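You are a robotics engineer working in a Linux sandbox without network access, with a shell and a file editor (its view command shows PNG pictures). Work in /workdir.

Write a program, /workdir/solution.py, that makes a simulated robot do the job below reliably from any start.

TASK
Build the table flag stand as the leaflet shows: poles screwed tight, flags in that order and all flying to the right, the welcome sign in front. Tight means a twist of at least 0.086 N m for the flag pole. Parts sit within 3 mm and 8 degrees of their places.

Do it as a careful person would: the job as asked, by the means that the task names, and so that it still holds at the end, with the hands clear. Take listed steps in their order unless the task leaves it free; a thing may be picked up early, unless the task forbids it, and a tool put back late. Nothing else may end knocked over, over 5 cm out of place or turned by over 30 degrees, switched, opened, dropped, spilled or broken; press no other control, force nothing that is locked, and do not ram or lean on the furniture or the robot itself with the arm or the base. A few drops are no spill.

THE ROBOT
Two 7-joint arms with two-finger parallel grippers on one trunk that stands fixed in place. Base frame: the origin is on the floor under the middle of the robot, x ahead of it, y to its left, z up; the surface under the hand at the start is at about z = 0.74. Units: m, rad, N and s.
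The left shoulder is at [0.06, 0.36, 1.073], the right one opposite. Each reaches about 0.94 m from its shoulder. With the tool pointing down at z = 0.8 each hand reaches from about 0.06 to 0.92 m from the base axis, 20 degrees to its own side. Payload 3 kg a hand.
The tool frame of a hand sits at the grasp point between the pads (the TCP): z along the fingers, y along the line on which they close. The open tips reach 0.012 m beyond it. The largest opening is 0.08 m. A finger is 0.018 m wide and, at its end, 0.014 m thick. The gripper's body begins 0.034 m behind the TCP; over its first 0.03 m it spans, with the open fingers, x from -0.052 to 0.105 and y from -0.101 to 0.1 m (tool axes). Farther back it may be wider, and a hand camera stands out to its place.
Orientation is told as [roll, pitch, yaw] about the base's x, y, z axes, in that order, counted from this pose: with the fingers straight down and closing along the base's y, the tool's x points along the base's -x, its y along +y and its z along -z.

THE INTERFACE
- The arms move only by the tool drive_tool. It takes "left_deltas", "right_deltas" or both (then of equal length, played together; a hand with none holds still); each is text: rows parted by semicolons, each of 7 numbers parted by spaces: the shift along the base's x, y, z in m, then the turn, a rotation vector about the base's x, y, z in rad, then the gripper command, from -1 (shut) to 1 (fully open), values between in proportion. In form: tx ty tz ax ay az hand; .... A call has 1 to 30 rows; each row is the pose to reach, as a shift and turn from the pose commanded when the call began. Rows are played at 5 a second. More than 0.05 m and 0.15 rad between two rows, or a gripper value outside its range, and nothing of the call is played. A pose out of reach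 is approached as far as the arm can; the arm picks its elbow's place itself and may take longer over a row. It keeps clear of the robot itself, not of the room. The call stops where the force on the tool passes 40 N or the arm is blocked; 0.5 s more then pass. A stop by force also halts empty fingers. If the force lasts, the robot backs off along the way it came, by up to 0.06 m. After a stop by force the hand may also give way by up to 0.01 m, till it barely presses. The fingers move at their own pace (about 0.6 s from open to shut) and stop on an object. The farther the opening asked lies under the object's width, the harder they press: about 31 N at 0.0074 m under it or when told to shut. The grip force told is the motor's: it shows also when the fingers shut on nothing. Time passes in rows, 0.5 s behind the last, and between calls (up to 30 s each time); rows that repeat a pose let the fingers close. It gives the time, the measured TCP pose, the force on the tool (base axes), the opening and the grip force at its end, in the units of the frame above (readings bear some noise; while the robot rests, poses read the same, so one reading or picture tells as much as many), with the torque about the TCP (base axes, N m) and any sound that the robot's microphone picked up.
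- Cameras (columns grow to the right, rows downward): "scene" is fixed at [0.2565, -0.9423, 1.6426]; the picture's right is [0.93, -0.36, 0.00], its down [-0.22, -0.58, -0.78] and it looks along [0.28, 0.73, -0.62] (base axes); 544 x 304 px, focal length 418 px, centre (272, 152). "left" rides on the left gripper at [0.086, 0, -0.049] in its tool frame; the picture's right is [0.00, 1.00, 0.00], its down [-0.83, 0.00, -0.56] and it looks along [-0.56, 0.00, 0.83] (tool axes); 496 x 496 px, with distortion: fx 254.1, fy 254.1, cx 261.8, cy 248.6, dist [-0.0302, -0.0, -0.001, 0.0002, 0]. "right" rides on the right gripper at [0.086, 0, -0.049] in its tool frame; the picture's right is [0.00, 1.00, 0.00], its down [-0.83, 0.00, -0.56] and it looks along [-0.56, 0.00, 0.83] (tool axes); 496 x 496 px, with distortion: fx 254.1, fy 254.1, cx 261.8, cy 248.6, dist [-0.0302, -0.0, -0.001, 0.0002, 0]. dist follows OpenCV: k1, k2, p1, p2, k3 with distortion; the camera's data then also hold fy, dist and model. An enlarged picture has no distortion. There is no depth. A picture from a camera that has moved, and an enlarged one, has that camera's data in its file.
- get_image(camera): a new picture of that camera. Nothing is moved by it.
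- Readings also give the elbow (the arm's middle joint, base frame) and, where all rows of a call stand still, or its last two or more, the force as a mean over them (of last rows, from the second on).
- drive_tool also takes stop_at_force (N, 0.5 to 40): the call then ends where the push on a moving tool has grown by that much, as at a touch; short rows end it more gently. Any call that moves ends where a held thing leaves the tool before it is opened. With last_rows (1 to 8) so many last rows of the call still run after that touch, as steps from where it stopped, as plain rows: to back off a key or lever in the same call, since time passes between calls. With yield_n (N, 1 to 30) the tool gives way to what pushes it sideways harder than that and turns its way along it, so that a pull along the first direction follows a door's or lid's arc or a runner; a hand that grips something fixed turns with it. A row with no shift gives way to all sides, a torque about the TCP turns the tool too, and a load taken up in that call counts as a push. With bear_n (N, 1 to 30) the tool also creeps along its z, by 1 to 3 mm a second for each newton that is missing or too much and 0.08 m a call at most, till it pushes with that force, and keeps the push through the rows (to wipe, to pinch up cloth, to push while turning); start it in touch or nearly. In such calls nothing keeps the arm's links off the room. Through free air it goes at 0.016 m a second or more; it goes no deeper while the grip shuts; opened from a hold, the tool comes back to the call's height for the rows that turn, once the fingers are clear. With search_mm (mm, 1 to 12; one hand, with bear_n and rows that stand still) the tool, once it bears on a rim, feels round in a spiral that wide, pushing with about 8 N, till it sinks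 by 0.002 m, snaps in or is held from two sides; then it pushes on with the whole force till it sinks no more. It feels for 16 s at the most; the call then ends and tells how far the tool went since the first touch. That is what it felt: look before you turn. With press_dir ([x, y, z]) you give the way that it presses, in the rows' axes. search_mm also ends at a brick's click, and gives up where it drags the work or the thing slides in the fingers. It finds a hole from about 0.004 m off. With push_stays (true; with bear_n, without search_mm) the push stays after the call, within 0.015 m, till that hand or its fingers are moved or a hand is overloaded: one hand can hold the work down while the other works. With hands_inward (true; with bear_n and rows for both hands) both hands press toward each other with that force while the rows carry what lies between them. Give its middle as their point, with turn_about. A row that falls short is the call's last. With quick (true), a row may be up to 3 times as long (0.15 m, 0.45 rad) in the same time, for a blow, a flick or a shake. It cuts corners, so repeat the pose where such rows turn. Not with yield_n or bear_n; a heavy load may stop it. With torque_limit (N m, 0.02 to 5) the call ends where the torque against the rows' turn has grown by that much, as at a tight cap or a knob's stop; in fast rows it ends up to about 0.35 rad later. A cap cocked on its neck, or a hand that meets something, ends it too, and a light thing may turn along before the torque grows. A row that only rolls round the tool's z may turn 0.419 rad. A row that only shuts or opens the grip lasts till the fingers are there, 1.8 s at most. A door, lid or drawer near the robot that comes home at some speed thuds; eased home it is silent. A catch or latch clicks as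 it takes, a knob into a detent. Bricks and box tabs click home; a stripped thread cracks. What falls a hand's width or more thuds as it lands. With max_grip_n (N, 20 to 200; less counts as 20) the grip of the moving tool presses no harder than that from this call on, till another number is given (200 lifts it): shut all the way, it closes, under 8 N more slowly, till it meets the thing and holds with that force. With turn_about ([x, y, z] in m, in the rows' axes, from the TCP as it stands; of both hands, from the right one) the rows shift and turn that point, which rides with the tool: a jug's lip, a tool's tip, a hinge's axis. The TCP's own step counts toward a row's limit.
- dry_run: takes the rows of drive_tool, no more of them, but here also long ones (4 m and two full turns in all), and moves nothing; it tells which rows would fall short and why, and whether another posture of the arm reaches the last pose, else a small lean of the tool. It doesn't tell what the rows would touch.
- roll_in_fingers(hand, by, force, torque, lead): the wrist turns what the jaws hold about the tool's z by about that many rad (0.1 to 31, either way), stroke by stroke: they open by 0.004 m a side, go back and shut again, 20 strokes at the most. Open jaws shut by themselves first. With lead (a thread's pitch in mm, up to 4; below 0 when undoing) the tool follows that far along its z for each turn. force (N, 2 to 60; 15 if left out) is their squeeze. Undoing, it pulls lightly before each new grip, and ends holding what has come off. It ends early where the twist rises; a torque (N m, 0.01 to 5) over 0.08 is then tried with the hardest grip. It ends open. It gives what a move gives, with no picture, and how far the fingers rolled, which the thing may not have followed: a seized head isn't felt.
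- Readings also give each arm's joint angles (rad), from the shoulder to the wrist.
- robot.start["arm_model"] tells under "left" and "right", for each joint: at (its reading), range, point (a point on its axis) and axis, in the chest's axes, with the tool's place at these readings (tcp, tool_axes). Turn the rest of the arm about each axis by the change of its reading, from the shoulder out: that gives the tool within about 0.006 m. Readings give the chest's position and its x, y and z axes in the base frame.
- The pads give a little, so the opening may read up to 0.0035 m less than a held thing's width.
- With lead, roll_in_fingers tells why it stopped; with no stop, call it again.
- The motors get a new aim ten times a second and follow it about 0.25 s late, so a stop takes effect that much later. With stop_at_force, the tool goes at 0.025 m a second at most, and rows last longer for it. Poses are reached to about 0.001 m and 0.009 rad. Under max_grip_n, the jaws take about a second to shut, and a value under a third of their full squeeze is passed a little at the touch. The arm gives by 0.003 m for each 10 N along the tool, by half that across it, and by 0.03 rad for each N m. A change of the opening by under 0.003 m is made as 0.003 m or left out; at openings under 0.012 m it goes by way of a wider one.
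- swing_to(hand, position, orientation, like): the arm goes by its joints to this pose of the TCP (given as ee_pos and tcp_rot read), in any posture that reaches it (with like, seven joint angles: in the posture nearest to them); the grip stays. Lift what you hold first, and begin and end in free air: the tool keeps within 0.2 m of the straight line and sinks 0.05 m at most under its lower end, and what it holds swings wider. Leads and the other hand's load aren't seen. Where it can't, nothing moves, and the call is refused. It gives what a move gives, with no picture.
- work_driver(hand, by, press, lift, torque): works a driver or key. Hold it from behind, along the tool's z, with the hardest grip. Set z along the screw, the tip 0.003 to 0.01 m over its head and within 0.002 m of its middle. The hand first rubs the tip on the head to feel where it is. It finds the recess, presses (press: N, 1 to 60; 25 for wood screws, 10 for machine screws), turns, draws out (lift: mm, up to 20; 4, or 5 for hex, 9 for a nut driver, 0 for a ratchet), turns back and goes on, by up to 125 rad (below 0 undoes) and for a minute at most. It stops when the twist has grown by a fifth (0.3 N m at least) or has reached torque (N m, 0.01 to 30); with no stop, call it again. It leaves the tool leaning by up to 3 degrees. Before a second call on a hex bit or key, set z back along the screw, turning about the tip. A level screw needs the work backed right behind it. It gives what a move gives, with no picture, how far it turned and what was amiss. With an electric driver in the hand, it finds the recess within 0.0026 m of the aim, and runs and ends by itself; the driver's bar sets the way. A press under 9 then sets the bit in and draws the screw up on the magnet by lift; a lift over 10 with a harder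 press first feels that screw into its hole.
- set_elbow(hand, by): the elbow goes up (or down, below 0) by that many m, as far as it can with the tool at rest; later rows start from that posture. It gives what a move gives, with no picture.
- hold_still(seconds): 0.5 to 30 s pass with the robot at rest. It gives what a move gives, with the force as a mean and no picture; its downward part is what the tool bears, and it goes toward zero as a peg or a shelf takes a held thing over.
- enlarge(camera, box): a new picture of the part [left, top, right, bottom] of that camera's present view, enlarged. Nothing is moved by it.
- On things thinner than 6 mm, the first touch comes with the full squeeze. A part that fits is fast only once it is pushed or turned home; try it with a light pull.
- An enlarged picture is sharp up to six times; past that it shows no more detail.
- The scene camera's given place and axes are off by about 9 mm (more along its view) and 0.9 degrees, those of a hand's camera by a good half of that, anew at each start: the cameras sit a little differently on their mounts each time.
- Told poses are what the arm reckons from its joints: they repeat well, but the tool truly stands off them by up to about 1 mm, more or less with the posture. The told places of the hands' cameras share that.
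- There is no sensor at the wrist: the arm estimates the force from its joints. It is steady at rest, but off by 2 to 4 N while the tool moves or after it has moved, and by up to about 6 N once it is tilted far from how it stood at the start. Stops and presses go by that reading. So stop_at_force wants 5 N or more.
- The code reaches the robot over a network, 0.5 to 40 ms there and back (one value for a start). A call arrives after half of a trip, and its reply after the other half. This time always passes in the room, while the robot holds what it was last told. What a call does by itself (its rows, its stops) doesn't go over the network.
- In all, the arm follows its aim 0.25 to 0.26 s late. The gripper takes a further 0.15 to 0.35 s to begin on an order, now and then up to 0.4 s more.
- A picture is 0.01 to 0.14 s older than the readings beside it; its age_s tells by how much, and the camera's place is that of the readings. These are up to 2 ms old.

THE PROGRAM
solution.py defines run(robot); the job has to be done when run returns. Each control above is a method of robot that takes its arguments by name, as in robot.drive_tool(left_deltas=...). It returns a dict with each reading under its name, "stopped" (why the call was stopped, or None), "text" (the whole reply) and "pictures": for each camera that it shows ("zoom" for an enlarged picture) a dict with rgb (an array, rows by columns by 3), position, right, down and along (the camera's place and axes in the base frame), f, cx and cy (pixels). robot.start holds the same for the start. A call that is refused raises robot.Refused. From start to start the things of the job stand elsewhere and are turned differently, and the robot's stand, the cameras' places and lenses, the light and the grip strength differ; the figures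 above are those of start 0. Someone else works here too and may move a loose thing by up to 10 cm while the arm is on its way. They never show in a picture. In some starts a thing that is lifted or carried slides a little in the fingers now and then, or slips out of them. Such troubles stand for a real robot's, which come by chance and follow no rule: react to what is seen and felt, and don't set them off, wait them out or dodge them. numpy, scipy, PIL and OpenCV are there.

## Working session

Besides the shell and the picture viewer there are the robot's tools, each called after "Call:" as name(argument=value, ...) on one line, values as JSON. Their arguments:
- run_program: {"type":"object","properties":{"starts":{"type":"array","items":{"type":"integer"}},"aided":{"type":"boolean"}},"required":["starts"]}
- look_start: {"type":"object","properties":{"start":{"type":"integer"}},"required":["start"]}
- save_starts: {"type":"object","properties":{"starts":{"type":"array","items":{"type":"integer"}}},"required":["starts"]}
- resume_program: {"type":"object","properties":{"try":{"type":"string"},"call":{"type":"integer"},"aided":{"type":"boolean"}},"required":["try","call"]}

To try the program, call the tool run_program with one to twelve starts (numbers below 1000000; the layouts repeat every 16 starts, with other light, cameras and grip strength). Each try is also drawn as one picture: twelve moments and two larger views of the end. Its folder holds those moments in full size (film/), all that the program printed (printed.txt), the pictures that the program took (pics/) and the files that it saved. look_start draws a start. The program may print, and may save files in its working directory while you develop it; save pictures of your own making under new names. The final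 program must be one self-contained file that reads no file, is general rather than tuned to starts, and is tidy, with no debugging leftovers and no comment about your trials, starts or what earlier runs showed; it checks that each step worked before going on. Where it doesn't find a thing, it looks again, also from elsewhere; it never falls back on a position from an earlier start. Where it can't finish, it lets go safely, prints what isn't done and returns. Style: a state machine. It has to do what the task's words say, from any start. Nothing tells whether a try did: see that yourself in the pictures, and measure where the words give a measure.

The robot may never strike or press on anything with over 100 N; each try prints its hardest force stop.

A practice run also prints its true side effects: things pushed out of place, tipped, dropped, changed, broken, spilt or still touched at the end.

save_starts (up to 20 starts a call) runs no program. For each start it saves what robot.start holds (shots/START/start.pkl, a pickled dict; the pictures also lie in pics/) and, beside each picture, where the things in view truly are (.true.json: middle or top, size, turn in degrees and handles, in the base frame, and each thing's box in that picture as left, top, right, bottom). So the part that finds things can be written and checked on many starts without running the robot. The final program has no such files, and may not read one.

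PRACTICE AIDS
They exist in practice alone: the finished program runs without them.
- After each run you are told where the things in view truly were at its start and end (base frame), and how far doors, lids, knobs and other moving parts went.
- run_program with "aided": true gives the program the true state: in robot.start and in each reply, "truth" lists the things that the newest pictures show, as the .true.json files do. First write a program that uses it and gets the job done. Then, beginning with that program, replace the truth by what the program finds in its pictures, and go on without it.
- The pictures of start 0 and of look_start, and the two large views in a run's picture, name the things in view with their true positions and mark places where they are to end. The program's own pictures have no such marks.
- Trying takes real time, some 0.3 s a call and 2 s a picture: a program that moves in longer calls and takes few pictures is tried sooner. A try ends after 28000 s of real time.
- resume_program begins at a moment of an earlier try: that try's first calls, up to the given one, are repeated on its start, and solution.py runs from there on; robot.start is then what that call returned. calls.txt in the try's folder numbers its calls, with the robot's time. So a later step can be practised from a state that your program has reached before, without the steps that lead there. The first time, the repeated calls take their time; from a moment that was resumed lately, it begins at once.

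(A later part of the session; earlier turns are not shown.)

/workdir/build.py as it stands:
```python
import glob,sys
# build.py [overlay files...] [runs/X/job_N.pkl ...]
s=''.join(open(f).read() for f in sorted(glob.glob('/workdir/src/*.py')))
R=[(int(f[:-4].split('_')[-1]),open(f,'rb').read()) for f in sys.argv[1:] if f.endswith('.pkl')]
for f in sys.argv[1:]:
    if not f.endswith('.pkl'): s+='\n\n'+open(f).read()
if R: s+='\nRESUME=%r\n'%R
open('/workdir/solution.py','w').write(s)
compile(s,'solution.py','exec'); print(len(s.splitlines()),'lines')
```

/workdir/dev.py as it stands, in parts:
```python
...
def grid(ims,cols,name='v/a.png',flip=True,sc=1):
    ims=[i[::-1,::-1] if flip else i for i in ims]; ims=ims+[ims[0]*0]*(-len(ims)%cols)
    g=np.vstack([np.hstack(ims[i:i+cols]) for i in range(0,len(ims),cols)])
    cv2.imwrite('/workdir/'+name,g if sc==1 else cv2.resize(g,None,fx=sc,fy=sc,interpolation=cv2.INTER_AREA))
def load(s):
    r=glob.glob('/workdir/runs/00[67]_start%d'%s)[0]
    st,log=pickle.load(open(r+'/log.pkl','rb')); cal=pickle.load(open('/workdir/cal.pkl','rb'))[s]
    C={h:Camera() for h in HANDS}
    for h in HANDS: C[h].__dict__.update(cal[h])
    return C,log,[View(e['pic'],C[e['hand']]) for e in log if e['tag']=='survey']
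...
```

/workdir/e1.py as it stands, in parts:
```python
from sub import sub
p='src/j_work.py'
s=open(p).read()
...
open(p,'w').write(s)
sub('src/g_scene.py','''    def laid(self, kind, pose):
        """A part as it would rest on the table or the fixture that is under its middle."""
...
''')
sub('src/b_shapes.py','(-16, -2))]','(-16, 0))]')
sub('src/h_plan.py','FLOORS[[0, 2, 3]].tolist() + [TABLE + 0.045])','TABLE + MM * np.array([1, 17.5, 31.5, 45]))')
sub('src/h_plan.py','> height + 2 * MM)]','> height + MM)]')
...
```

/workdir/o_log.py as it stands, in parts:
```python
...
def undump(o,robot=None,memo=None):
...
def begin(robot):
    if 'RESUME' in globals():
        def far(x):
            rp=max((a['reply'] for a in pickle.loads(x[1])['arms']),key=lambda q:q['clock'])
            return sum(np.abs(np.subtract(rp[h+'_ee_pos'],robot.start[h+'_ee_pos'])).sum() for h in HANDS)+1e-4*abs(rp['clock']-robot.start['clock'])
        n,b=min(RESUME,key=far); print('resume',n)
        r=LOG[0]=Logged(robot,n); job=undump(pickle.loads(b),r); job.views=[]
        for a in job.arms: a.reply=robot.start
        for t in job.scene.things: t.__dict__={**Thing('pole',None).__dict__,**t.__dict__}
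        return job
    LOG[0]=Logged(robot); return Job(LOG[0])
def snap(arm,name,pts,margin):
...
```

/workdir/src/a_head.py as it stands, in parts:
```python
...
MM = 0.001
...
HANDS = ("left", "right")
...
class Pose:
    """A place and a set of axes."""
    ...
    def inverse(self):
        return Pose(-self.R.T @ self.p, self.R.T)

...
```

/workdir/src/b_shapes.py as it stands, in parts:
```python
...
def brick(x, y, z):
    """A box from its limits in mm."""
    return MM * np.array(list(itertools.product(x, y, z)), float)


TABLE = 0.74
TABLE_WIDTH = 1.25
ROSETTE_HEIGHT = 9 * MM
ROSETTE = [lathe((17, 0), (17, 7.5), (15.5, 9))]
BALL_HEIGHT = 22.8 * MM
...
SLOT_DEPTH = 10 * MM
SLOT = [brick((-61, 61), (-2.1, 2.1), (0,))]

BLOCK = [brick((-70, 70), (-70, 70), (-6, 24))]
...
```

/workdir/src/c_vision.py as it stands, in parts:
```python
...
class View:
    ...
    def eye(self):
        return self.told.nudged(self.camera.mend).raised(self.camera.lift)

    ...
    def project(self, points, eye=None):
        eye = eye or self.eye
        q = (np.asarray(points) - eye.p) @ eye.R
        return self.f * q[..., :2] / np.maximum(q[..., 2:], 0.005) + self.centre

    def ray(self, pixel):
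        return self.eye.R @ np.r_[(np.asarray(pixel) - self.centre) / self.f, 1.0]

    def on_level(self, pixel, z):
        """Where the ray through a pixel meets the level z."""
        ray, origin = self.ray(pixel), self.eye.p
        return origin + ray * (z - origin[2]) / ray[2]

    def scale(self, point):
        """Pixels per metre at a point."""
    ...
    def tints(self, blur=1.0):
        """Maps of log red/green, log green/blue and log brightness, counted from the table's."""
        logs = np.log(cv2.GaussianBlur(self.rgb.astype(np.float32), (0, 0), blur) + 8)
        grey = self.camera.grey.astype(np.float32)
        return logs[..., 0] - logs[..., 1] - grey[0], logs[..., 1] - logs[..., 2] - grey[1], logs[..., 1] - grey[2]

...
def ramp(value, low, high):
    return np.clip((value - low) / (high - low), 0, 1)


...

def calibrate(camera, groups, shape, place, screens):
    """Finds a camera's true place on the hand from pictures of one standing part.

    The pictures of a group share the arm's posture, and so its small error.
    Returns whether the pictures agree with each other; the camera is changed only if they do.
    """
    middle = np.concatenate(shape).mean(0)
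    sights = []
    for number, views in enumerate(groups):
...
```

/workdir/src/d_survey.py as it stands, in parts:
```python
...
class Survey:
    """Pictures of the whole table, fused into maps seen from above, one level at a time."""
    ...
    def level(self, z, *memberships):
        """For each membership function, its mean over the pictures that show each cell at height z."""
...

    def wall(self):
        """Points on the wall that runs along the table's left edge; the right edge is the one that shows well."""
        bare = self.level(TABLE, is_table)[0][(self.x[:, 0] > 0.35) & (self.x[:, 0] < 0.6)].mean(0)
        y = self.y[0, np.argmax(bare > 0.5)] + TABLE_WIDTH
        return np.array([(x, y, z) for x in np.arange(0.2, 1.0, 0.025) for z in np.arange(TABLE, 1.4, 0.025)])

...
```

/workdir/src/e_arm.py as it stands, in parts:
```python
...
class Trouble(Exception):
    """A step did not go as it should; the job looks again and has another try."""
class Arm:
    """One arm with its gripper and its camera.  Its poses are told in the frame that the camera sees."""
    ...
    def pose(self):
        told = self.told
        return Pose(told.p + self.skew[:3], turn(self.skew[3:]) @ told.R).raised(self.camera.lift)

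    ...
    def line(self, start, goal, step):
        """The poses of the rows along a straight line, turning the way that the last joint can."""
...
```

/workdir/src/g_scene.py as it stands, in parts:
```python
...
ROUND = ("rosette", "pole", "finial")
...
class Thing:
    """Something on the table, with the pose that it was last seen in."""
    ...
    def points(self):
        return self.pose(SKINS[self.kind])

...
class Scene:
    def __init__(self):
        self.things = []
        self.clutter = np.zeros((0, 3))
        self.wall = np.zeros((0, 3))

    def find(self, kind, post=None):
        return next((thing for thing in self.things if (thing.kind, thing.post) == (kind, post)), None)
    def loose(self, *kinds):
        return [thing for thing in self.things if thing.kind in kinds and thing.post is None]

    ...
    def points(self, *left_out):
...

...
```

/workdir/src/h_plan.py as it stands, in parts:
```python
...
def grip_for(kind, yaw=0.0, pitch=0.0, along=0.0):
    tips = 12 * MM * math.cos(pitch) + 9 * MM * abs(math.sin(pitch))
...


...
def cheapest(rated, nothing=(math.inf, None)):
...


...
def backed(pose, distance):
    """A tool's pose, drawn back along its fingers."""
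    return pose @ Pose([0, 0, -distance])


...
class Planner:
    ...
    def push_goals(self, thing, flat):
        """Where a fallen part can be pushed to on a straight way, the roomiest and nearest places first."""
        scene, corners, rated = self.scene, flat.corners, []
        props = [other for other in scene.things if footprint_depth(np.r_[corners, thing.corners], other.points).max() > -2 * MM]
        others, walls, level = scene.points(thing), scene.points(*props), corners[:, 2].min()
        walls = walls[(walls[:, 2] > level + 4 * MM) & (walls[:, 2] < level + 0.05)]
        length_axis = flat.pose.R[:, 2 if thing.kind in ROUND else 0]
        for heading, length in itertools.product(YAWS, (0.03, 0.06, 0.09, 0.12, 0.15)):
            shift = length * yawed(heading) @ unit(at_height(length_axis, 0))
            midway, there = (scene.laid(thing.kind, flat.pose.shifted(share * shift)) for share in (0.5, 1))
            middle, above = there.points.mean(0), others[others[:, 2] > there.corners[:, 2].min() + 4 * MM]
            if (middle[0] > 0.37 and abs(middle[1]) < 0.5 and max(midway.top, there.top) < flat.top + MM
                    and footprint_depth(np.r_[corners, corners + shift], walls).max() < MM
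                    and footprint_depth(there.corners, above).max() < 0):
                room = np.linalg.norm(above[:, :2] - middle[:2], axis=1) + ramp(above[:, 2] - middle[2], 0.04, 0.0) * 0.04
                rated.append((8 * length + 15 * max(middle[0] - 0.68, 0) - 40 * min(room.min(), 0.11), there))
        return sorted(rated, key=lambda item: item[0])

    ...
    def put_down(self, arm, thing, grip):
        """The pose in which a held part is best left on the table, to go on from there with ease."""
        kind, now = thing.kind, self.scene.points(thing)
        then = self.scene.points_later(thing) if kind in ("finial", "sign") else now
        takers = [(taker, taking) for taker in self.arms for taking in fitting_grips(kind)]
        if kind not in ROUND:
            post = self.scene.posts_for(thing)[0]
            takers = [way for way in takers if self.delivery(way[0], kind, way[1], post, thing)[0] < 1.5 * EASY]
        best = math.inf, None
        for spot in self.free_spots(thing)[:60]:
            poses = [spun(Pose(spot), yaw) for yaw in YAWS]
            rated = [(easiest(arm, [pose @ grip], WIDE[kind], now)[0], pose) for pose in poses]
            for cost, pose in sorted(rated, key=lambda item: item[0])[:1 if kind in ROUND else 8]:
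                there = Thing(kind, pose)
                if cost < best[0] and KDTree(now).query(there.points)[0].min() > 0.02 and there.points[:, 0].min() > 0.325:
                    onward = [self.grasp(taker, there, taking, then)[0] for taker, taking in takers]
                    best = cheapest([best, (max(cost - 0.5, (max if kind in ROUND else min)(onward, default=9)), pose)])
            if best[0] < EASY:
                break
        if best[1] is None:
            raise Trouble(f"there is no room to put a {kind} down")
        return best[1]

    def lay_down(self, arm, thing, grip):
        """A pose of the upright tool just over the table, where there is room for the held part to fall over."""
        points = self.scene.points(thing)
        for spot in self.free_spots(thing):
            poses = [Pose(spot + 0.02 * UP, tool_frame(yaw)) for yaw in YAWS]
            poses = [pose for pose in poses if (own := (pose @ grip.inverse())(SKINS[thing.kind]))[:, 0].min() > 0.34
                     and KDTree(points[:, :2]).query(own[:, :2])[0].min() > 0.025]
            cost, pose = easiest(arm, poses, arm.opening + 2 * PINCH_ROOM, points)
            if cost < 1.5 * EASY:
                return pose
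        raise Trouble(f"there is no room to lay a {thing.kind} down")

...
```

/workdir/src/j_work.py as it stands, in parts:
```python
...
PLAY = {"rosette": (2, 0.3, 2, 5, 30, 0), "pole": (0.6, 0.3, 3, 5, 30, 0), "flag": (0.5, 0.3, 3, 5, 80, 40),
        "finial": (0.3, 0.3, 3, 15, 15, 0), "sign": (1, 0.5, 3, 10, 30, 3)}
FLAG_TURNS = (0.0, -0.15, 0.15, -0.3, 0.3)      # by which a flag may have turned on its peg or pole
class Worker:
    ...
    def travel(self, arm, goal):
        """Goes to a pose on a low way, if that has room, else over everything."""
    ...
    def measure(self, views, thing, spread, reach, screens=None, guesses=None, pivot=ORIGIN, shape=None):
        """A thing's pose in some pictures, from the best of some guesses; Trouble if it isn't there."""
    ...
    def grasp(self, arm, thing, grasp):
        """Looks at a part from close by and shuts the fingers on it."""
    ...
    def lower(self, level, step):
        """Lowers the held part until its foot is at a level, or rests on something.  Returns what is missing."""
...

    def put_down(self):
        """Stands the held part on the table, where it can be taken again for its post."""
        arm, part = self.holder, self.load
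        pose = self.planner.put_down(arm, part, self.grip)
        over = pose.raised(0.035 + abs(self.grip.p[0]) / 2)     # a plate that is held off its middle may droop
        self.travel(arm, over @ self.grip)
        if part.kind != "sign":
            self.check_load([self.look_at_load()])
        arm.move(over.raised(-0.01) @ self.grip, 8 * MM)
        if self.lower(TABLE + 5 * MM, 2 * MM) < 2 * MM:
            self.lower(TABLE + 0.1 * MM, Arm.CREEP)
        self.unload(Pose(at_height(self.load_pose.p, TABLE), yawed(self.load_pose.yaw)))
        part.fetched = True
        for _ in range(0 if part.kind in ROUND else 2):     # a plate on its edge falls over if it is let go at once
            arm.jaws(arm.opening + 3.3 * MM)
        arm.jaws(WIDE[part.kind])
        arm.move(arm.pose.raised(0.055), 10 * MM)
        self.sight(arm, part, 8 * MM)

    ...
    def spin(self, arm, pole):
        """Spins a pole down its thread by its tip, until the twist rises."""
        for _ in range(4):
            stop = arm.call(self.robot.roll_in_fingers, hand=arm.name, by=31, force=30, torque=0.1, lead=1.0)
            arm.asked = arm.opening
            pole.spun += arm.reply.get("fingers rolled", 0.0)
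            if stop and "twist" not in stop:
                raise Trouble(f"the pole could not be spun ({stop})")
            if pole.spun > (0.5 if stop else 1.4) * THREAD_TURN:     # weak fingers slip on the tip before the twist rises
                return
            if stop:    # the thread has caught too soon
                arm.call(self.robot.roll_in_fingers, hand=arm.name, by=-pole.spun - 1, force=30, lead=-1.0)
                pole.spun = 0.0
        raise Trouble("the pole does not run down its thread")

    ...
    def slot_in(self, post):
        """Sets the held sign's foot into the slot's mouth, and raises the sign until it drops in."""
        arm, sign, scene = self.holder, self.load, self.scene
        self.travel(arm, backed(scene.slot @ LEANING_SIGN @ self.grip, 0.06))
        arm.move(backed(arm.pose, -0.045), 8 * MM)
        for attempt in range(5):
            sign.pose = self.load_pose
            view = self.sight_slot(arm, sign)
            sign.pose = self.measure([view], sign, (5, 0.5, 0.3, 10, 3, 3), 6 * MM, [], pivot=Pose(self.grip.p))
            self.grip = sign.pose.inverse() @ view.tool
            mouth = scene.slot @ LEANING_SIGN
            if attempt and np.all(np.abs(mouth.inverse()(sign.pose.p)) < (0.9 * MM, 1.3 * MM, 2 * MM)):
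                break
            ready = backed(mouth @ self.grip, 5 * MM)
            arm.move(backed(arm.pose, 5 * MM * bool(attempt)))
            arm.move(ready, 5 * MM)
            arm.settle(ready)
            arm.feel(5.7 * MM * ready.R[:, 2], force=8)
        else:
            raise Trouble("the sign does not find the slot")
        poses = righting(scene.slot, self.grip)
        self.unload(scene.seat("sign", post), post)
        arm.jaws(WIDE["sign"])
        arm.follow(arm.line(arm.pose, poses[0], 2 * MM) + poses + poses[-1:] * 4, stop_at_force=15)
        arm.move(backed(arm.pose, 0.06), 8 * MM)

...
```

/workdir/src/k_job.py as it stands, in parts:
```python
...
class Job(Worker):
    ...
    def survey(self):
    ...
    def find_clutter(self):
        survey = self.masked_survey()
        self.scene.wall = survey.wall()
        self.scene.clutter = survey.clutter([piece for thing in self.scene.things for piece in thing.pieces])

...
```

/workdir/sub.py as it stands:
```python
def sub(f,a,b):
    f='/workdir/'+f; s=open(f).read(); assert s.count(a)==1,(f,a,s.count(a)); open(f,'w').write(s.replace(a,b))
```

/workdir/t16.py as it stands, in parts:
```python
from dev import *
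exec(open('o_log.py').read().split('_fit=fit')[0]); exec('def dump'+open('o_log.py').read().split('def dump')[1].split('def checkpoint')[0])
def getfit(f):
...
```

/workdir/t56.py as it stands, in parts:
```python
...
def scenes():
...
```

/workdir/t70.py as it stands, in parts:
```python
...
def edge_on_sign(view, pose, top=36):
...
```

```bash
cd /workdir; cat > e2.py <<'E'
from sub import sub
sub('src/c_vision.py','''def calibrate(camera, groups, shape, place, screens):''','''def edge_on_sign(view, pose):
    """Finds how far the held sign has slid from a pose.  Its hand's camera sees it as a thin line, so three corners have to tell.

    Returns the pose and how clearly the corners show, from 0 to 1.
    """
    near = math.copysign(60, pose.inverse()(view.eye.p)[0])
    slope = np.dstack([cv2.Sobel(tint, -1, 0, 1) for tint in view.tints()]) / 8
    x, z = np.meshgrid(np.arange(-8, 8, 0.1), np.arange(-10, 2, 0.25))
    score = -0.01 * np.abs(z) - 0.005 * np.abs(x)
    for corner, weight in (((near, 0, 35.6), 0.46), ((near, 0, 0), 0.27), ((-near, 0, 36), 0.27)):
        spots = [view.project(pose(MM * (corner + np.dstack([x, 0 * x + y, z])))) for y in (-0.7, 0, 0.7)]
        step = np.linalg.norm(np.mean([cv2.remap(slope, np.float32(it), None, cv2.INTER_CUBIC) for it in spots], 0), axis=2)
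        score += weight * step / (step + 0.05)
    best = score.argmax()
    return pose @ Pose(MM * np.array([x.flat[best], 0, z.flat[best]])), score.max()


def calibrate(camera, groups, shape, place, screens):''')
sub('src/j_work.py','''            sign.pose = self.measure([view], sign, (5, 0.5, 0.3, 10, 3, 3), 6 * MM, [], pivot=Pose(self.grip.p))
''','''            sign.pose, clearness = edge_on_sign(view, view.tool @ centred.inverse())
            if clearness < 0.48:
                raise Trouble("the sign has shifted in the fingers")
''')
sub('src/j_work.py','''        arm, sign, scene = self.holder, self.load, self.scene
        self.travel(arm, backed(scene.slot''','''        arm, sign, scene = self.holder, self.load, self.scene
        centred = grip_for("sign", 0.0 if self.grip.R[1, 1] > 0 else math.pi)
        self.travel(arm, backed(scene.slot''')
sub('src/j_work.py',''' "finial": (0.3, 0.3, 3, 15, 15, 0), "sign": (1, 0.5, 3, 10, 30, 3)}''',''' "finial": (0.3, 0.3, 3, 15, 15, 0)}''')
sub('src/j_work.py','''            self.lower(TABLE + 0.1 * MM, Arm.CREEP)
''','''            self.lower(TABLE + (-1.5 if part.kind == "sign" else 0.1) * MM, Arm.CREEP)     # the sign's height is not measured
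''')
sub('src/j_work.py','''            if stop and "twist" not in stop:''','''            if stop and "twist" not in stop and "too hard" not in stop:''')
sub('src/h_plan.py','''                there = Thing(kind, pose)
                if cost < best[0] and KDTree(now).query(there.points)[0].min() > 0.02 and there.points[:, 0].min() > 0.325:
                    onward = [self.grasp(taker, there, taking, then)[0] for taker, taking in takers]
                    best = cheapest([best, (max(cost - 0.5, (max if kind in ROUND else min)(onward, default=9)), pose)])
''','''                there = Thing(kind, pose)
                inland = there.points[:, 0].min() - TABLE_FRONT
                if cost < best[0] and KDTree(now).query(there.points)[0].min() > 0.02 and inland > 0.025:
                    onward = [self.grasp(taker, there, taking, then)[0] for taker, taking in takers]
                    cost = max(cost - 0.5, (max if kind in ROUND else min)(onward, default=9))
                    best = cheapest([best, (cost + ramp(inland, 0.065, 0.025), pose)])
''')
sub('src/b_shapes.py','''TABLE_WIDTH = 1.25
''','''TABLE_WIDTH = 1.25
TABLE_FRONT = 0.30
''')
sub('src/b_shapes.py','''SLOT = [brick((-61, 61), (-2.1, 2.1), (0,))]
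''','')
sub('src/c_vision.py','''    def ray(self, pixel):
        return self.eye.R @ np.r_[(np.asarray(pixel) - self.centre) / self.f, 1.0]

    def on_level(self, pixel, z):
        """Where the ray through a pixel meets the level z."""
        ray, origin = self.ray(pixel), self.eye.p
        return origin + ray * (z - origin[2]) / ray[2]

''','')
E
python e2.py; grep -n "on_level\|\.ray(\|SLOT\b" src/*.py dev.py lib0.py o_*.py | head; cat dev.py | head -20; grep -h '"table"' -A8 shots/0/pics/000_scene.true.json | head -30; python - <<'E'
import json,glob
for s in range(16):
    for f in glob.glob('/workdir/shots/%d/pics/000_scene.true.json'%s):
        d=json.load(open(f)); 
        if s==0: print(str(d)[:1500])
E
```

```text
src/b_shapes.py:31:SIGN_IN_SLOT = [brick((-60, 60), (-1.5, 1.5), (10, 36))]
src/j_work.py:177:            views, shape, screens = [self.sight_slot(arm, part)], SIGN_IN_SLOT, []
import glob,pickle,time,sys
for f in sorted(glob.glob('/workdir/src/*.py')): exec(compile(open(f).read(),f,'exec'))
np.set_printoptions(precision=2,suppress=True,linewidth=200)
def draw(view,pieces,sc=1,col=(255,0,255),im=None,hid=True):
    if im is None: im=cv2.resize(view.rgb,None,fx=sc,fy=sc,interpolation=cv2.INTER_CUBIC)[...,::-1].copy()
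    m=view.cover(view.hand_pieces()) if hid else np.zeros(view.rgb.shape[:2],np.uint8)
    if len(pieces):
      P,n=outline(view,pieces,m)
      for p in view.project(P): cv2.circle(im,tuple(np.round((p+0.5)*sc-0.5).astype(int)),1 if sc>1 else 0,col,-1)
    return im
def grid(ims,cols,name='v/a.png',flip=True,sc=1):
    ims=[i[::-1,::-1] if flip else i for i in ims]; ims=ims+[ims[0]*0]*(-len(ims)%cols)
    g=np.vstack([np.hstack(ims[i:i+cols]) for i in range(0,len(ims),cols)])
    cv2.imwrite('/workdir/'+name,g if sc==1 else cv2.resize(g,None,fx=sc,fy=sc,interpolation=cv2.INTER_AREA))
def load(s):
    r=glob.glob('/workdir/runs/00[67]_start%d'%s)[0]
    st,log=pickle.load(open(r+'/log.pkl','rb')); cal=pickle.load(open('/workdir/cal.pkl','rb'))[s]
    C={h:Camera() for h in HANDS}
    for h in HANDS: C[h].__dict__.update(cal[h])
    return C,log,[View(e['pic'],C[e['hand']]) for e in log if e['tag']=='survey']
{'time_s': 0.0, 'things': [{'name': 'weighted flag base', 'centre': [0.588, 0.048, 0.764], 'size': [0.38, 0.09, 0.049], 'yaw': -87.0, 'tilt': 0, 'foot_top_z': [0.74, 0.789], 'box': [219, 127, 290, 209]}, {'name': 'rosette', 'centre': [0.802, 0.139, 0.744], 'size': [0.034, 0.034, 0.009], 'yaw': 99.0, 'tilt': 0, 'foot_top_z': [0.74, 0.749]}, {'name': 'table flag', 'centre': [0.893, -0.121, 0.784], 'size': [0.091, 0.012, 0.056], 'yaw': -98.0, 'tilt': 0, 'foot_top_z': [0.756, 0.812], 'box': [352, 151, 367, 182]}, {'name': 'ball finial', 'centre': [0.62, -0.326, 0.755], 'size': [0.016, 0.016, 0.031], 'yaw': 144.0, 'tilt': 0, 'foot_top_z': [0.74, 0.771], 'box': [307, 241, 314, 252]}, {'name': 'rosette', 'centre': [0.727, 0.231, 0.744], 'size': [0.034, 0.034, 0.009], 'yaw': -109.0, 'tilt': 0, 'foot_top_z': [0.74, 0.749], 'box': [266, 124, 275, 131]}, {'name': 'table flag',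 'centre': [0.853, -0.116, 0.784], 'size': [0.091, 0.012, 0.056], 'yaw': -98.0, 'tilt': 0, 'foot_top_z': [0.756, 0.812], 'box': [341, 153, 355, 184]}, {'name': 'ball finial', 'centre': [0.691, 0.068, 0.755], 'size': [0.016, 0.016, 0.031], 'yaw': 54.0, 'tilt': 0, 'foot_top_z': [0.74, 0.771], 'box': [275, 149, 280, 158]}, {'name': 'rosette', 'centre': [0.801, 0.243, 0.744], 'size': [0.034, 0.034, 0.009], 'yaw': -117.0, 'tilt': 0, 'foot_top_z': [0.74, 0.749], 'box': [282, 118, 291, 125]}, {'name': 'table flag', 'centre': [0.814, -0.111, 0.784], 'size': [0.091, 0.012, 0.056], 'yaw': -98.0, 'tilt': 0, 'foot_top_z': [0.7
```

```bash
cd /workdir; for r in runs/04[45]_start*; do grep -B3 "^check sign" $r/printed.txt | grep "fit_\|check" | tail -2 | tr '\n' ' ' | cut -c1-150; echo $r; done; cat > t71.py <<'E'
from t40 import *
for s in range(16):
    C,log,views=load(s); sv=Survey(views); bare=sv.level(TABLE,is_table)[0]
    cols=(sv.y[0]>-0.3)&(sv.y[0]<0.3); p=np.median(bare[:,cols],1); print(s,round(sv.x[np.argmax(p>0.5),0],3),round(sv.x[len(p)-1-np.argmax(p[::-1]>0.5),0],3),end=' | ')
E
python t71.py
```

```text
runs/044_start16
  fit_697_138 q0.95 d[ 0.04 -0.14 -1.96] r[-130.    3.    1.] check sign 4 -2.0 0.1 
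runs/044_start17
  fit_737_275 q0.90 d[-0.96 -0.18 -2.9 ] r[-186.   -4.   -1.] check sign 4 -2.9 -0.1 
runs/044_start18
runs/044_start19
  fit_783_237 q0.84 d[ 1.26 -0.02 -0.66] r[-102.  -13.    2.] check sign 4 -0.7 0.1 
runs/044_start20
runs/044_start21
  fit_990_336 q0.58 d[-0.7  -0.04  0.97] r[-39.   1.   0.] check sign 4 1.0 0.0 
runs/044_start22
runs/044_start23
  fit_652_167 q0.97 d[ 1.8  -0.32 -2.83] r[-136.   -1.    2.] check sign 4 -2.8 0.1 
runs/044_start24
runs/044_start26
  fit_768_267 q0.97 d[ 0.43 -0.19 -2.01] r[-143.   -9.   -0.] check sign 4 -2.0 -0.1 
runs/044_start28
runs/044_start30
  fit_984_332 q0.88 d[-1.62 -0.18 -2.49] r[-112.    2.   -1.] check sign 4 -2.5 -0.1 
runs/045_start32
  fit_849_203 q0.91 d[-1.55 -0.25 -2.16] r[-86.   8.  -1.] check sign 4 -2.2 -0.0 
runs/045_start33
  fit_623_251 q0.95 d[ 0.66 -0.14 -1.37] r[-162.    1.    2.] check sign 4 -1.4 0.1 
runs/045_start35
  fit_770_143 q0.80 d[-1.82 -0.02 -0.95] r[-33.  -0.  -1.] check sign 4 -0.9 -0.1 
runs/045_start37
  fit_784_194 q0.92 d[ 1.   -0.16 -3.1 ] r[-104.   -6.    2.] check sign 4 -3.1 0.1 
runs/045_start39
  fit_700_227 q0.91 d[-1.62 -0.1  -3.43] r[-138.   -8.   -1.] check sign 4 -3.4 -0.1 
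runs/045_start41
runs/045_start42
runs/045_start43
  fit_925_199 q0.96 d[-0.09  0.14 -0.41] r[-97.   0.  -1.] check sign 4 -0.4 -0.1 
runs/045_start44
  fit_747_122 q0.90 d[-0.07  0.13  3.33] r[45.  1.  1.] check sign 4 3.3 0.0 
runs/045_start45
  fit_571_121 q0.95 d[ 1.13 -0.27 -2.42] r[-66.  -2.   2.] check sign 4 -2.4 0.1 
runs/045_start46
  fit_644_114 q0.83 d[-0.7   0.09  4.75] r[81.  6.  0.] check sign 4 4.8 0.0 
runs/045_start47
0 0.32 1.062 | 1 0.27 0.922 | 2 0.24 0.878 | 3 0.24 0.892 | 4 0.23 0.905 | 5 0.245 0.88 | 6 0.268 1.008 | Traceback (most recent call last):
  File "/workdir/t71.py", line 3, in <module>
    C,log,views=load(s); sv=Survey(views); bare=sv.level(TABLE,is_table)[0]
                ~~~~^^^
  File "/workdir/dev.py", line 16, in load
    r=glob.glob('/workdir/runs/00[67]_start%d'%s)[0]
      ~~~~~~~~~~~~~~~~~~~~~~~~~~~~~~~~~~~~~~~~~~~^^^
IndexError: list index out of range
```

```bash
cd /workdir; cat > t71.py <<'E'
from t56 import *
ims=[]
for s in range(16):
    fs=sorted(glob.glob('runs/04[45]_start%d/survey_0*.pkl'%(s+16))+glob.glob('runs/045_start%d/survey_0*.pkl'%(s+32))+glob.glob('runs/040_start%d/survey_0*.pkl'%s))
    if not fs: print(s,'none'); continue
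    views,sc=undump(pickle.load(open(fs[-1],'rb')))
    sv=Survey(views); L=sv.level(TABLE,is_table,lambda a,b,l:l,lambda a,b,l:a,lambda a,b,l:b); bare=L[0]
    cols=(sv.y[0]>-0.3)&(sv.y[0]<0.3); p=np.median(bare[:,cols],1); print(s,round(sv.x[np.argmax(p>0.5),0],3),end=' | ')
    im=np.uint8(np.clip(130*np.exp(np.dstack([L[1]-L[3],L[1],L[1]+L[2]])),0,255)).copy()
    for q in scenes()[s].clutter: 
        c=((q[:2]-sv.CORNER)/sv.CELL).astype(int); cv2.circle(im,(int(c[1]),int(c[0])),1,(255,0,255),-1)
    cv2.line(im,(0,32),(60,32),(0,255,0)); im=im[::-1,::-1].copy(); cv2.putText(im,str(s),(5,25),0,0.9,(0,255,255),2); ims.append(im)
grid(ims,4,flip=False,sc=0.7)
E
python t71.py
```

```text
0 0.322 | 1 0.248 | 2 0.245 | 3 0.245 | 4 0.245 | 5 0.248 | 6 0.248 | 7 0.268 | 8 0.242 | 9 0.245 | 10 0.248 | 11 0.245 | 12 0.245 | 13 0.27 | 14 0.245 | 15 0.245 | 
```

View /workdir/v/a.png

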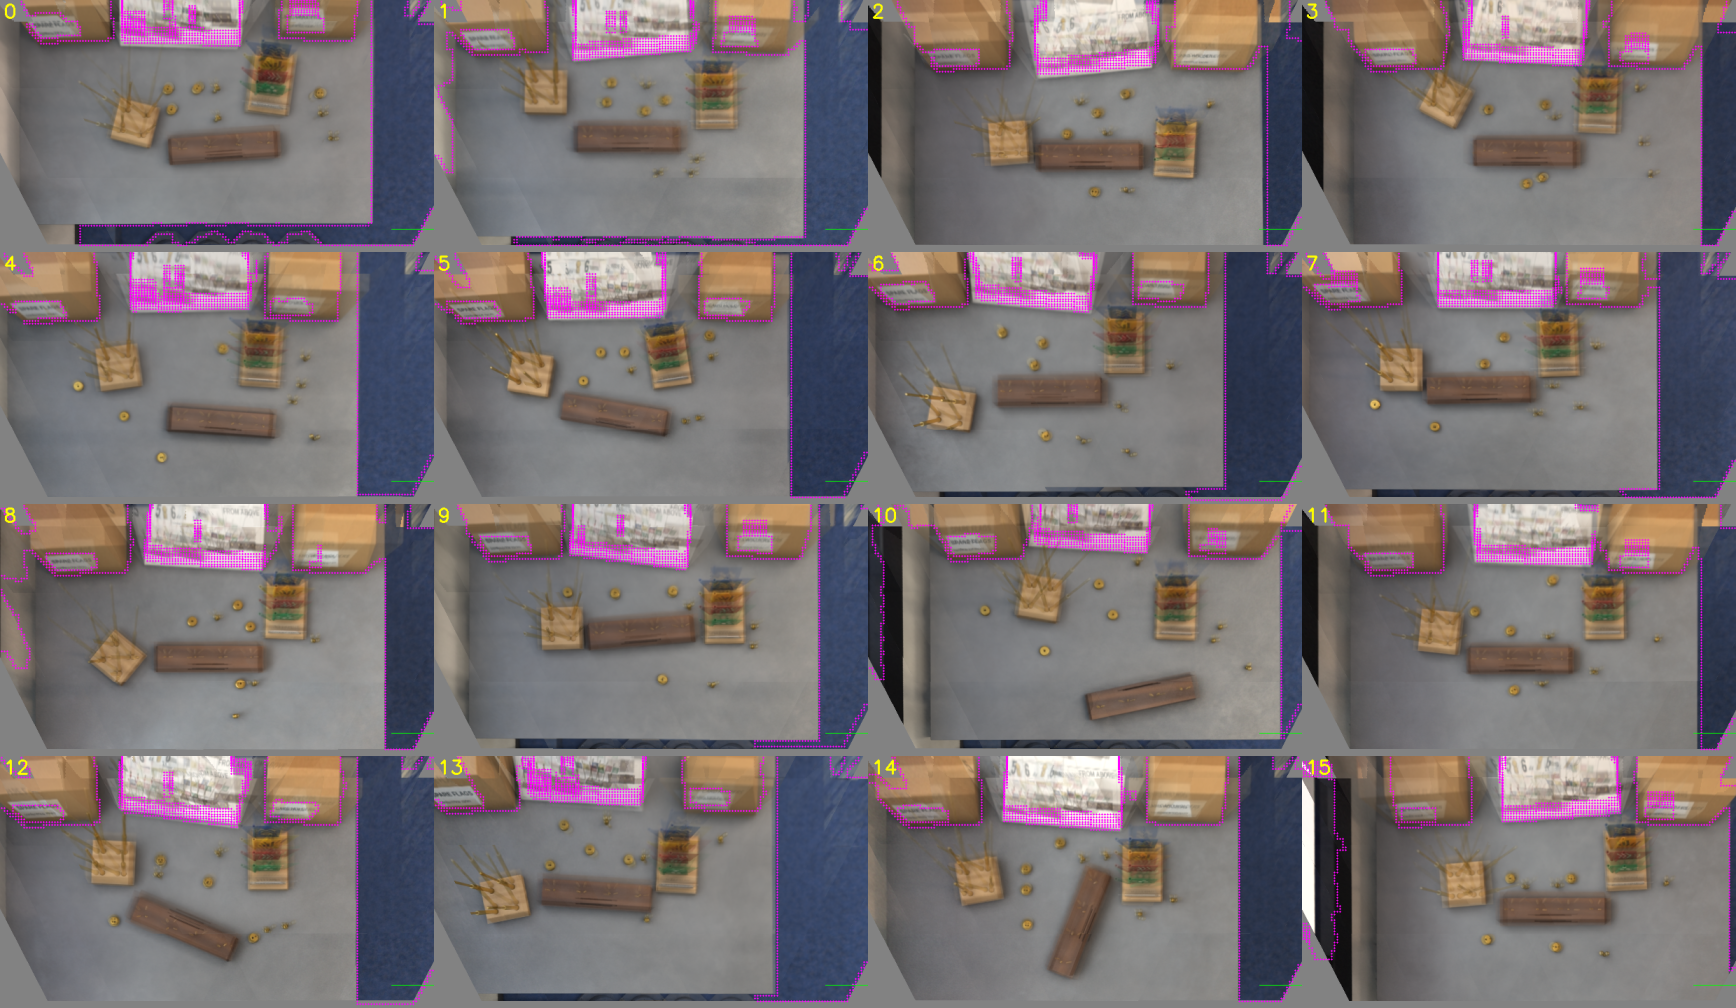

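```bash
cd /workdir; cat > e3.py <<'E'
from sub import sub
sub('src/b_shapes.py','''TABLE_FRONT = 0.30
''','')
sub('src/d_survey.py','''    def wall(self):''','''    def front(self):
        """How far ahead the table begins."""
        bare = np.median(self.level(TABLE, is_table)[0][:, np.abs(self.y[0]) < 0.3], axis=1)
        return self.x[np.argmax(bare > 0.5), 0]

    def wall(self):''')
sub('src/g_scene.py','''        self.wall = np.zeros((0, 3))
''','''        self.wall = np.zeros((0, 3))
        self.front = 0.30       # nothing is put nearer to the robot than this, nor than the table's edge
''')
sub('src/k_job.py','''        self.scene.wall = survey.wall()
''','''        self.scene.wall, self.scene.front = survey.wall(), max(survey.front(), self.scene.front)
''')
sub('src/h_plan.py','- TABLE_FRONT','- self.scene.front')
sub('src/h_plan.py','if (middle[0] > 0.37 and','if (middle[0] > scene.front + 0.07 and')
sub('src/h_plan.py','''[:, 0].min() > 0.34
''','''[:, 0].min() > self.scene.front + 0.04
''')
E
python e3.py; sed -i 's/max(survey.front(), self.scene.front)/np.clip(survey.front(), 0.30, 0.36)/; ' src/k_job.py; python - <<'E'
import sys; sys.path.insert(0,'/workdir')
from sub import sub
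sub('src/g_scene.py','''        self.front = 0.30       # nothing is put nearer to the robot than this, nor than the table's edge
''','''        self.front = 0.0        # the near edge of the part of the table that is in use
''')
sub('o_log.py',"""        return job
    LOG[0]""","""        job.scene.__dict__.setdefault('front',0.3)
        return job
    LOG[0]""")
E
cat > t72.py <<'E'
from t56 import *
arms=[Arm(R,h) for h in HANDS]
for s,sc in scenes().items():
    sc.front=0.322 if s==0 else 0.30
    P=Planner(sc,arms); o=[]
    for t in [sc.loose('sign')[0],sc.loose('finial')[0],sc.loose('flag')[0],sc.loose('rosette')[0]]:
        for arm in arms[1:]:
            t0=time.time()
            try: p=P.put_down(arm,t,grip_for(t.kind,0,0.26)); o.append('%s %s %.0f %.1fs'%(t.kind,p.p[:2],math.degrees(p.yaw),time.time()-t0))
            except Trouble as e: o.append(str(e))
    print(s,*o,sep=' | ')
E
python t72.py
```

```text
0 | sign [ 0.44 -0.  ] 45 18.3s | finial [ 0.44 -0.  ] 30 1.0s | flag [ 0.44 -0.  ] -45 0.5s | rosette [ 0.44 -0.  ] 30 0.9s
1 | sign [ 0.41 -0.  ] 45 0.7s | finial [ 0.41 -0.  ] 30 0.9s | flag [ 0.41 -0.  ] -15 0.5s | rosette [ 0.41 -0.  ] 15 0.9s
2 | sign [ 0.41 -0.03] 150 0.5s | finial [ 0.41 -0.03] 135 0.8s | flag [ 0.41 -0.03] 135 0.4s | rosette [ 0.41 -0.  ] 150 0.7s
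3 | sign [ 0.41 -0.  ] 135 0.5s | finial [ 0.41 -0.  ] 150 1.0s | flag [ 0.41 -0.  ] 135 0.5s | rosette [0.41 0.06] 150 0.7s
4 | sign [ 0.38 -0.  ] 135 0.5s | finial [ 0.38 -0.  ] 165 0.9s | flag [ 0.41 -0.  ] 135 0.7s | rosette [ 0.38 -0.  ] 165 0.8s
5 | sign [ 0.41 -0.03] -150 0.5s | finial [ 0.41 -0.03] -165 0.7s | flag [ 0.41 -0.03] 135 0.5s | rosette [ 0.41 -0.03] -165 0.8s
6 | sign [ 0.44 -0.  ] -15 0.5s | finial [ 0.44 -0.  ] 105 0.9s | flag [ 0.44 -0.  ] 30 0.5s | rosette [ 0.44 -0.  ] 120 0.8s
7 | sign [ 0.44 -0.  ] 165 0.6s | finial [ 0.44 -0.  ] 105 0.8s | flag [ 0.44 -0.  ] 30 0.5s | rosette [ 0.44 -0.  ] 45 0.7s
8 | sign [0.44 0.09] -150 0.6s | finial [0.41 0.06] 150 0.8s | flag [0.44 0.09] 150 0.6s | rosette [0.44 0.09] 180 1.1s
9 | sign [ 0.41 -0.03] 135 0.6s | finial [ 0.41 -0.03] 75 0.7s | flag [ 0.41 -0.03] 135 0.4s | rosette [ 0.44 -0.  ] 90 0.7s
10 | sign [ 0.59 -0.  ] 105 1.4s | finial [ 0.59 -0.  ] 90 1.6s | flag [ 0.53 -0.  ] 75 0.6s | rosette [ 0.53 -0.  ] 30 0.7s
11 | sign [ 0.41 -0.  ] 135 0.5s | finial [ 0.41 -0.  ] 165 0.8s | flag [ 0.41 -0.  ] 135 0.4s | rosette [0.41 0.06] 150 0.7s
12 | sign [ 0.56 -0.06] 90 3.0s | finial [ 0.56 -0.06] 135 5.0s | flag [ 0.56 -0.  ] 105 0.5s | rosette [ 0.56 -0.  ] 135 0.8s
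13 | sign [ 0.44 -0.  ] 165 0.6s | finial [ 0.44 -0.  ] 90 0.8s | flag [ 0.44 -0.  ] 30 0.5s | rosette [ 0.44 -0.  ] 90 0.7s
14 | sign [ 0.41 -0.  ] 90 0.9s | finial [ 0.41 -0.  ] -135 1.3s | flag [ 0.41 -0.  ] 120 0.7s | rosette [ 0.41 -0.  ] -135 0.7s
15 | sign [0.44 0.03] -165 0.6s | finial [0.44 0.03] 165 1.0s | flag [0.44 0.03] 150 0.7s | rosette [ 0.44 -0.  ] 165 1.2s
```

```bash
cd /workdir; python build.py o_log.py o_r.py; cat o_r.py
```

```text
2835 lines
STOP=lambda job,e: False
def truth(job,tag):
    o=job.robot._r.get_image(camera='scene'); job.robot.n+=1; T=list(o.get('truth') or [])
    for t in T:
        if t.get('tilt',0)>2: print('   T',t['name'],t['centre'],t.get('yaw'),t.get('tilt'))
def beliefs(job):
    for t in job.scene.things:
        if t.kind not in('stud','peg') and (t.doubts or not t.standing): print('   B',t.kind,t.colour or '',t.post,np.round(t.points.mean(0),3).tolist(),round(math.degrees(t.pose.yaw)),'lean',round(math.degrees(t.pose.lean)),'doubts %d'%t.doubts if t.doubts else '')
SUM=[]
_cs=Worker.check_seat
def check_seat(s,arm,part):
    h,t=_cs(s,arm,part); print('check',part.kind,part.post,round(h*1000,1),round(math.degrees(t),1)); return h,t
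Worker.check_seat=check_seat
_ca=Job.calibrate_arm
def calibrate_arm(s,arm): _ca(s,arm); print('cal',arm.name,arm.camera.mend*1000,round(arm.camera.lift*1000,2))
Job.calibrate_arm=calibrate_arm
_lo=locate
def locate(views,thing,place,known):
    p=_lo(views,thing,place,known); n=LOG[0].n
    pickle.dump(dump((views,thing,place,known)),open('loc_%03d.pkl'%n,'wb')); print('  locate',n,thing.kind,place,p and (p.p,round(math.degrees(p.lean))))
    return p
def save(s): pickle.dump(dump(s),open('job_%03d.pkl'%s.robot.n,'wb'))
def step(s):
    st=s.state; p=s.plan; t0=time.process_time()
    if st not in(State.SEARCH,State.LAY_OUT,State.CHECK) and (st is State.CHOOSE or not os.path.exists('job_%03d.pkl'%s.robot.n)): save(s)
    info=()
    if p.thing and st in(State.TAKE,State.SWING,State.PICK_UP,State.PUSH):
        g=p.thing.pose.inverse()@p.grasp
        info=(p.thing.colour or p.thing.kind,p.post,p.arm.name,'%.1f'%p.cost,g.p*1000,'tilt %.0f'%math.degrees(p.grasp.lean),p.width and 'w%.0f'%(p.width*1000) or '',p.end.p-p.grasp.p if p.end else '')
    print('== %d %s t%.0f w%.0f'%(s.robot.n,st.name,s.robot.last['clock'],time.time()-T0),*info)
    if st in(State.MEND,State.PICK_UP,State.PUSH,State.HAND_OVER,State.LAY_DOWN): SUM.append('%d %s'%(s.robot.n,st.name))
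    try:
        nx=getattr(s,st.value)()
        if st is State.SURVEY: pickle.dump(dump((s.views,s.scene)),open('survey_%03d.pkl'%s.robot.n,'wb'))
        if st is State.SEARCH: beliefs(s)
    except (Trouble,s.robot.Refused) as e:
        where=[f.name for f in traceback.extract_tb(e.__traceback__)][2:]
        print('!! %d %s: %s'%(s.robot.n,st.name,e),where); SUM.append('%d!%s %s: %s'%(s.robot.n,st.name,p.thing and p.thing.kind,'slip' if 'slipped' in str(e) else str(e)[:50]))
        print('   text:',[l for l in s.robot.last['text'].split('\n') if not l.startswith(('left_','right_','chest','clock'))],[s.robot.last[h+'_joint angles'] for h in HANDS])
        s.setbacks+=1
        if st is State.LAY_OUT: pickle.dump(dump((s.views,s.scene)),open('survey_%03d.pkl'%s.robot.n,'wb'))
        if STOP(s,e): s.state=State.RECOVER; save(s); return State.END
        return State.RECOVER
    if time.process_time()-t0>15: print('   cpu %.0f'%(time.process_time()-t0))
    return nx
Job.step=step
def main(job): job.run()
def run(robot):
    global T0; T0=time.time()
    job=begin(robot)
    try: main(job)
    except Exception: print(traceback.format_exc()); SUM.append('CRASH '+traceback.format_exc()[-300:])
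    print('\n'*1+' '*2500); print('SUM',job.robot.n,sum(t.done for t in job.scene.things),'w%.0f'%(time.time()-T0),'; '.join(SUM))
```

Call:
run_program(starts=[50,52,54,56,58,59,60,61,62,63,64,67])

```text
start 50: the program ran to its end; ended at 1629 s after 701 calls; force stops 0; side effects: none; picture: runs/046_start50/film.png
truly, at the start (base frame, m): weighted flag base middle [0.565, 0.05, 0.764], turned -90.0 degrees; rosette middle [0.789, -0.08, 0.744], turned 72.0 degrees; table flag middle [0.676, -0.258, 0.784], turned -94.0 degrees; ball finial middle [0.648, -0.007, 0.755], turned 20.0 degrees; rosette middle [0.44, 0.037, 0.744], turned -108.0 degrees; table flag middle [0.636, -0.255, 0.784], turned -94.0 degrees; ball finial middle [0.756, 0.088, 0.755], turned 100.0 degrees; rosette middle [0.721, 0.026, 0.744], turned -145.0 degrees; table flag middle [0.596, -0.253, 0.784], turned -94.0 degrees; ball finial middle [0.444, -0.08, 0.755], turned 151.0 degrees; rosette middle [0.647, 0.135, 0.744], turned 76.0 degrees; table flag middle [0.557, -0.25, 0.784], turned -94.0 degrees; ball finial middle [0.745, -0.381, 0.755], turned -72.0 degrees; welcome sign middle [0.511, -0.252, 0.764], turned -94.0 degrees; flag pole middle [0.576, 0.372, 0.839], turned 95.0 degrees; flag pole middle [0.646, 0.378, 0.839], turned 95.0 degrees
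truly, at the end (base frame, m): weighted flag base middle [0.565, 0.049, 0.764], turned -90.0 degrees; rosette middle [0.573, -0.001, 0.774], turned 102.0 degrees; table flag middle [0.573, 0.159, 0.921], turned -91.0 degrees; ball finial middle [0.573, 0.199, 0.967], turned 169.0 degrees; rosette middle [0.573, 0.1, 0.774], turned -174.0 degrees; table flag middle [0.574, 0.06, 0.921], turned -89.0 degrees; ball finial middle [0.574, 0.099, 0.967], turned 133.0 degrees; rosette middle [0.573, -0.101, 0.774], turned -55.0 degrees; table flag middle [0.573, -0.04, 0.921], turned -91.0 degrees; ball finial middle [0.574, -0.001, 0.967], turned 76.0 degrees; rosette middle [0.574, 0.2, 0.774], turned 46.0 degrees; table flag middle [0.573, -0.14, 0.921], turned -90.0 degrees; ball finial middle [0.574, -0.1, 0.967], turned -13.0 degrees; welcome sign middle [0.536, 0.049, 0.778], turned -90.0 degrees; flag pole middle [0.573, -0.101, 0.871], turned 33.0 degrees; flag pole middle [0.573, -0.001, 0.871], turned 125.0 degrees
                                                                                                                                                                                                                                                                                                                                                                                                                                                                                                                                                                                                                                                                                                                                                                                                                                                                                                                                                                                                                                                                                                                                                                                                                                                                                                                                                                                                                 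                                                                                                                                                                                                                                                                                                                                                                                                                                                                                                                                                                                                                                                                                                                                                                                                                                                                                                                                                                                                                                                                                                                                                        
SUM 701 17 w3115 396 MEND

start 52: the program ran to its end; ended at 1622 s after 693 calls; force stops 0; side effects: none; picture: runs/046_start52/film.png
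truly, at the start (base frame, m): weighted flag base middle [0.508, 0.063, 0.764], turned -94.0 degrees; rosette middle [0.769, 0.058, 0.744], turned 90.0 degrees; table flag middle [0.82, -0.078, 0.784], turned -94.0 degrees; ball finial middle [0.637, -0.221, 0.755], turned -29.0 degrees; rosette middle [0.64, 0.57, 0.744], turned -47.0 degrees; table flag middle [0.78, -0.075, 0.784], turned -94.0 degrees; ball finial middle [0.581, -0.193, 0.755], turned 134.0 degrees; rosette middle [0.534, 0.409, 0.744], turned 35.0 degrees; table flag middle [0.74, -0.073, 0.784], turned -94.0 degrees; ball finial middle [0.731, -0.234, 0.755], turned 157.0 degrees; rosette middle [0.386, 0.277, 0.744], turned 59.0 degrees; table flag middle [0.7, -0.07, 0.784], turned -94.0 degrees; ball finial middle [0.451, -0.266, 0.755], turned 25.0 degrees; welcome sign middle [0.655, -0.073, 0.764], turned -94.0 degrees; flag pole middle [0.66, 0.457, 0.839], turned 98.0 degrees; flag pole middle [0.729, 0.466, 0.839], turned 98.0 degrees
truly, at the end (base frame, m): weighted flag base middle [0.508, 0.063, 0.764], turned -94.0 degrees; rosette middle [0.506, -0.087, 0.774], turned 115.0 degrees; table flag middle [0.524, 0.172, 0.921], turned -93.0 degrees; ball finial middle [0.52, 0.112, 0.967], turned -92.0 degrees; rosette middle [0.525, 0.212, 0.774], turned -86.0 degrees; table flag middle [0.517, 0.073, 0.921], turned -93.0 degrees; ball finial middle [0.526, 0.211, 0.967], turned 41.0 degrees; rosette middle [0.519, 0.112, 0.774], turned -13.0 degrees; table flag middle [0.51, -0.027, 0.921], turned -94.0 degrees; ball finial middle [0.506, -0.087, 0.967], turned -174.0 degrees; rosette middle [0.512, 0.012, 0.774], turned 116.0 degrees; table flag middle [0.503, -0.127, 0.921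], turned -94.0 degrees; ball finial middle [0.513, 0.013, 0.967], turned 20.0 degrees; welcome sign middle [0.478, 0.065, 0.778], turned -94.0 degrees; flag pole middle [0.506, -0.088, 0.871], turned 27.0 degrees; flag pole middle [0.512, 0.012, 0.871], turned 120.0 degrees
                                                                                                                                                                                                                                                                                                                                                                                                                                                                                                                                                                                                                                                                                                                                                                                                                                                                                                                                                                                                                                                                                                                                                                                                                                                                                                                                                                                                                                                                                                                                                                                                                                                                                                                                                                                                                                                                                                                                                                                                                                                                                                                                                                                                            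                                                                                                                                                                                                                                                                                                               
SUM 693 17 w3097 597!TAKE finial: the finial has shifted in the fingers

start 54: the program ran to its end; ended at 1684 s after 719 calls; force stops 0; side effects: none; picture: runs/046_start54/film.png
truly, at the start (base frame, m): weighted flag base middle [0.615, 0.2, 0.764], turned -90.0 degrees; rosette middle [0.463, 0.219, 0.744], turned 61.0 degrees; table flag middle [0.86, -0.064, 0.784], turned -90.0 degrees; ball finial middle [0.442, 0.088, 0.755], turned 139.0 degrees; rosette middle [0.79, 0.227, 0.744], turned 175.0 degrees; table flag middle [0.82, -0.064, 0.784], turned -90.0 degrees; ball finial middle [0.397, -0.081, 0.755], turned 82.0 degrees; rosette middle [0.829, 0.37, 0.744], turned -90.0 degrees; table flag middle [0.78, -0.064, 0.784], turned -90.0 degrees; ball finial middle [0.697, -0.232, 0.755], turned -3.0 degrees; rosette middle [0.713, 0.257, 0.744], turned -68.0 degrees; table flag middle [0.74, -0.064, 0.784], turned -90.0 degrees; ball finial middle [0.559, -0.052, 0.755], turned -135.0 degrees; welcome sign middle [0.695, -0.07, 0.764], turned -90.0 degrees; flag pole middle [0.53, 0.584, 0.839], turned 80.0 degrees; flag pole middle [0.599, 0.572, 0.839], turned 80.0 degrees
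truly, at the end (base frame, m): weighted flag base middle [0.614, 0.2, 0.764], turned -90.0 degrees; rosette middle [0.622, 0.15, 0.774], turned -14.0 degrees; table flag middle [0.623, 0.31, 0.921], turned -89.0 degrees; ball finial middle [0.623, 0.25, 0.967], turned 93.0 degrees; rosette middle [0.623, 0.051, 0.774], turned 175.0 degrees; table flag middle [0.623, 0.21, 0.921], turned -89.0 degrees; ball finial middle [0.623, 0.15, 0.967], turned 115.0 degrees; rosette middle [0.623, 0.35, 0.774], turned -105.0 degrees; table flag middle [0.623, 0.11, 0.921], turned -89.0 degrees; ball finial middle [0.623, 0.051, 0.967], turned 27.0 degrees; rosette middle [0.622, 0.249, 0.774], turned 52.0 degrees; table flag middle [0.622, 0.01, 0.921], turned -91.0 degrees; ball finial middle [0.623, 0.35, 0.967], turned -166.0 degrees; welcome sign middle [0.585, 0.2, 0.778], turned -90.0 degrees; flag pole middle [0.623, 0.05, 0.871], turned 49.0 degrees; flag pole middle [0.622, 0.35, 0.871], turned 31.0 degrees
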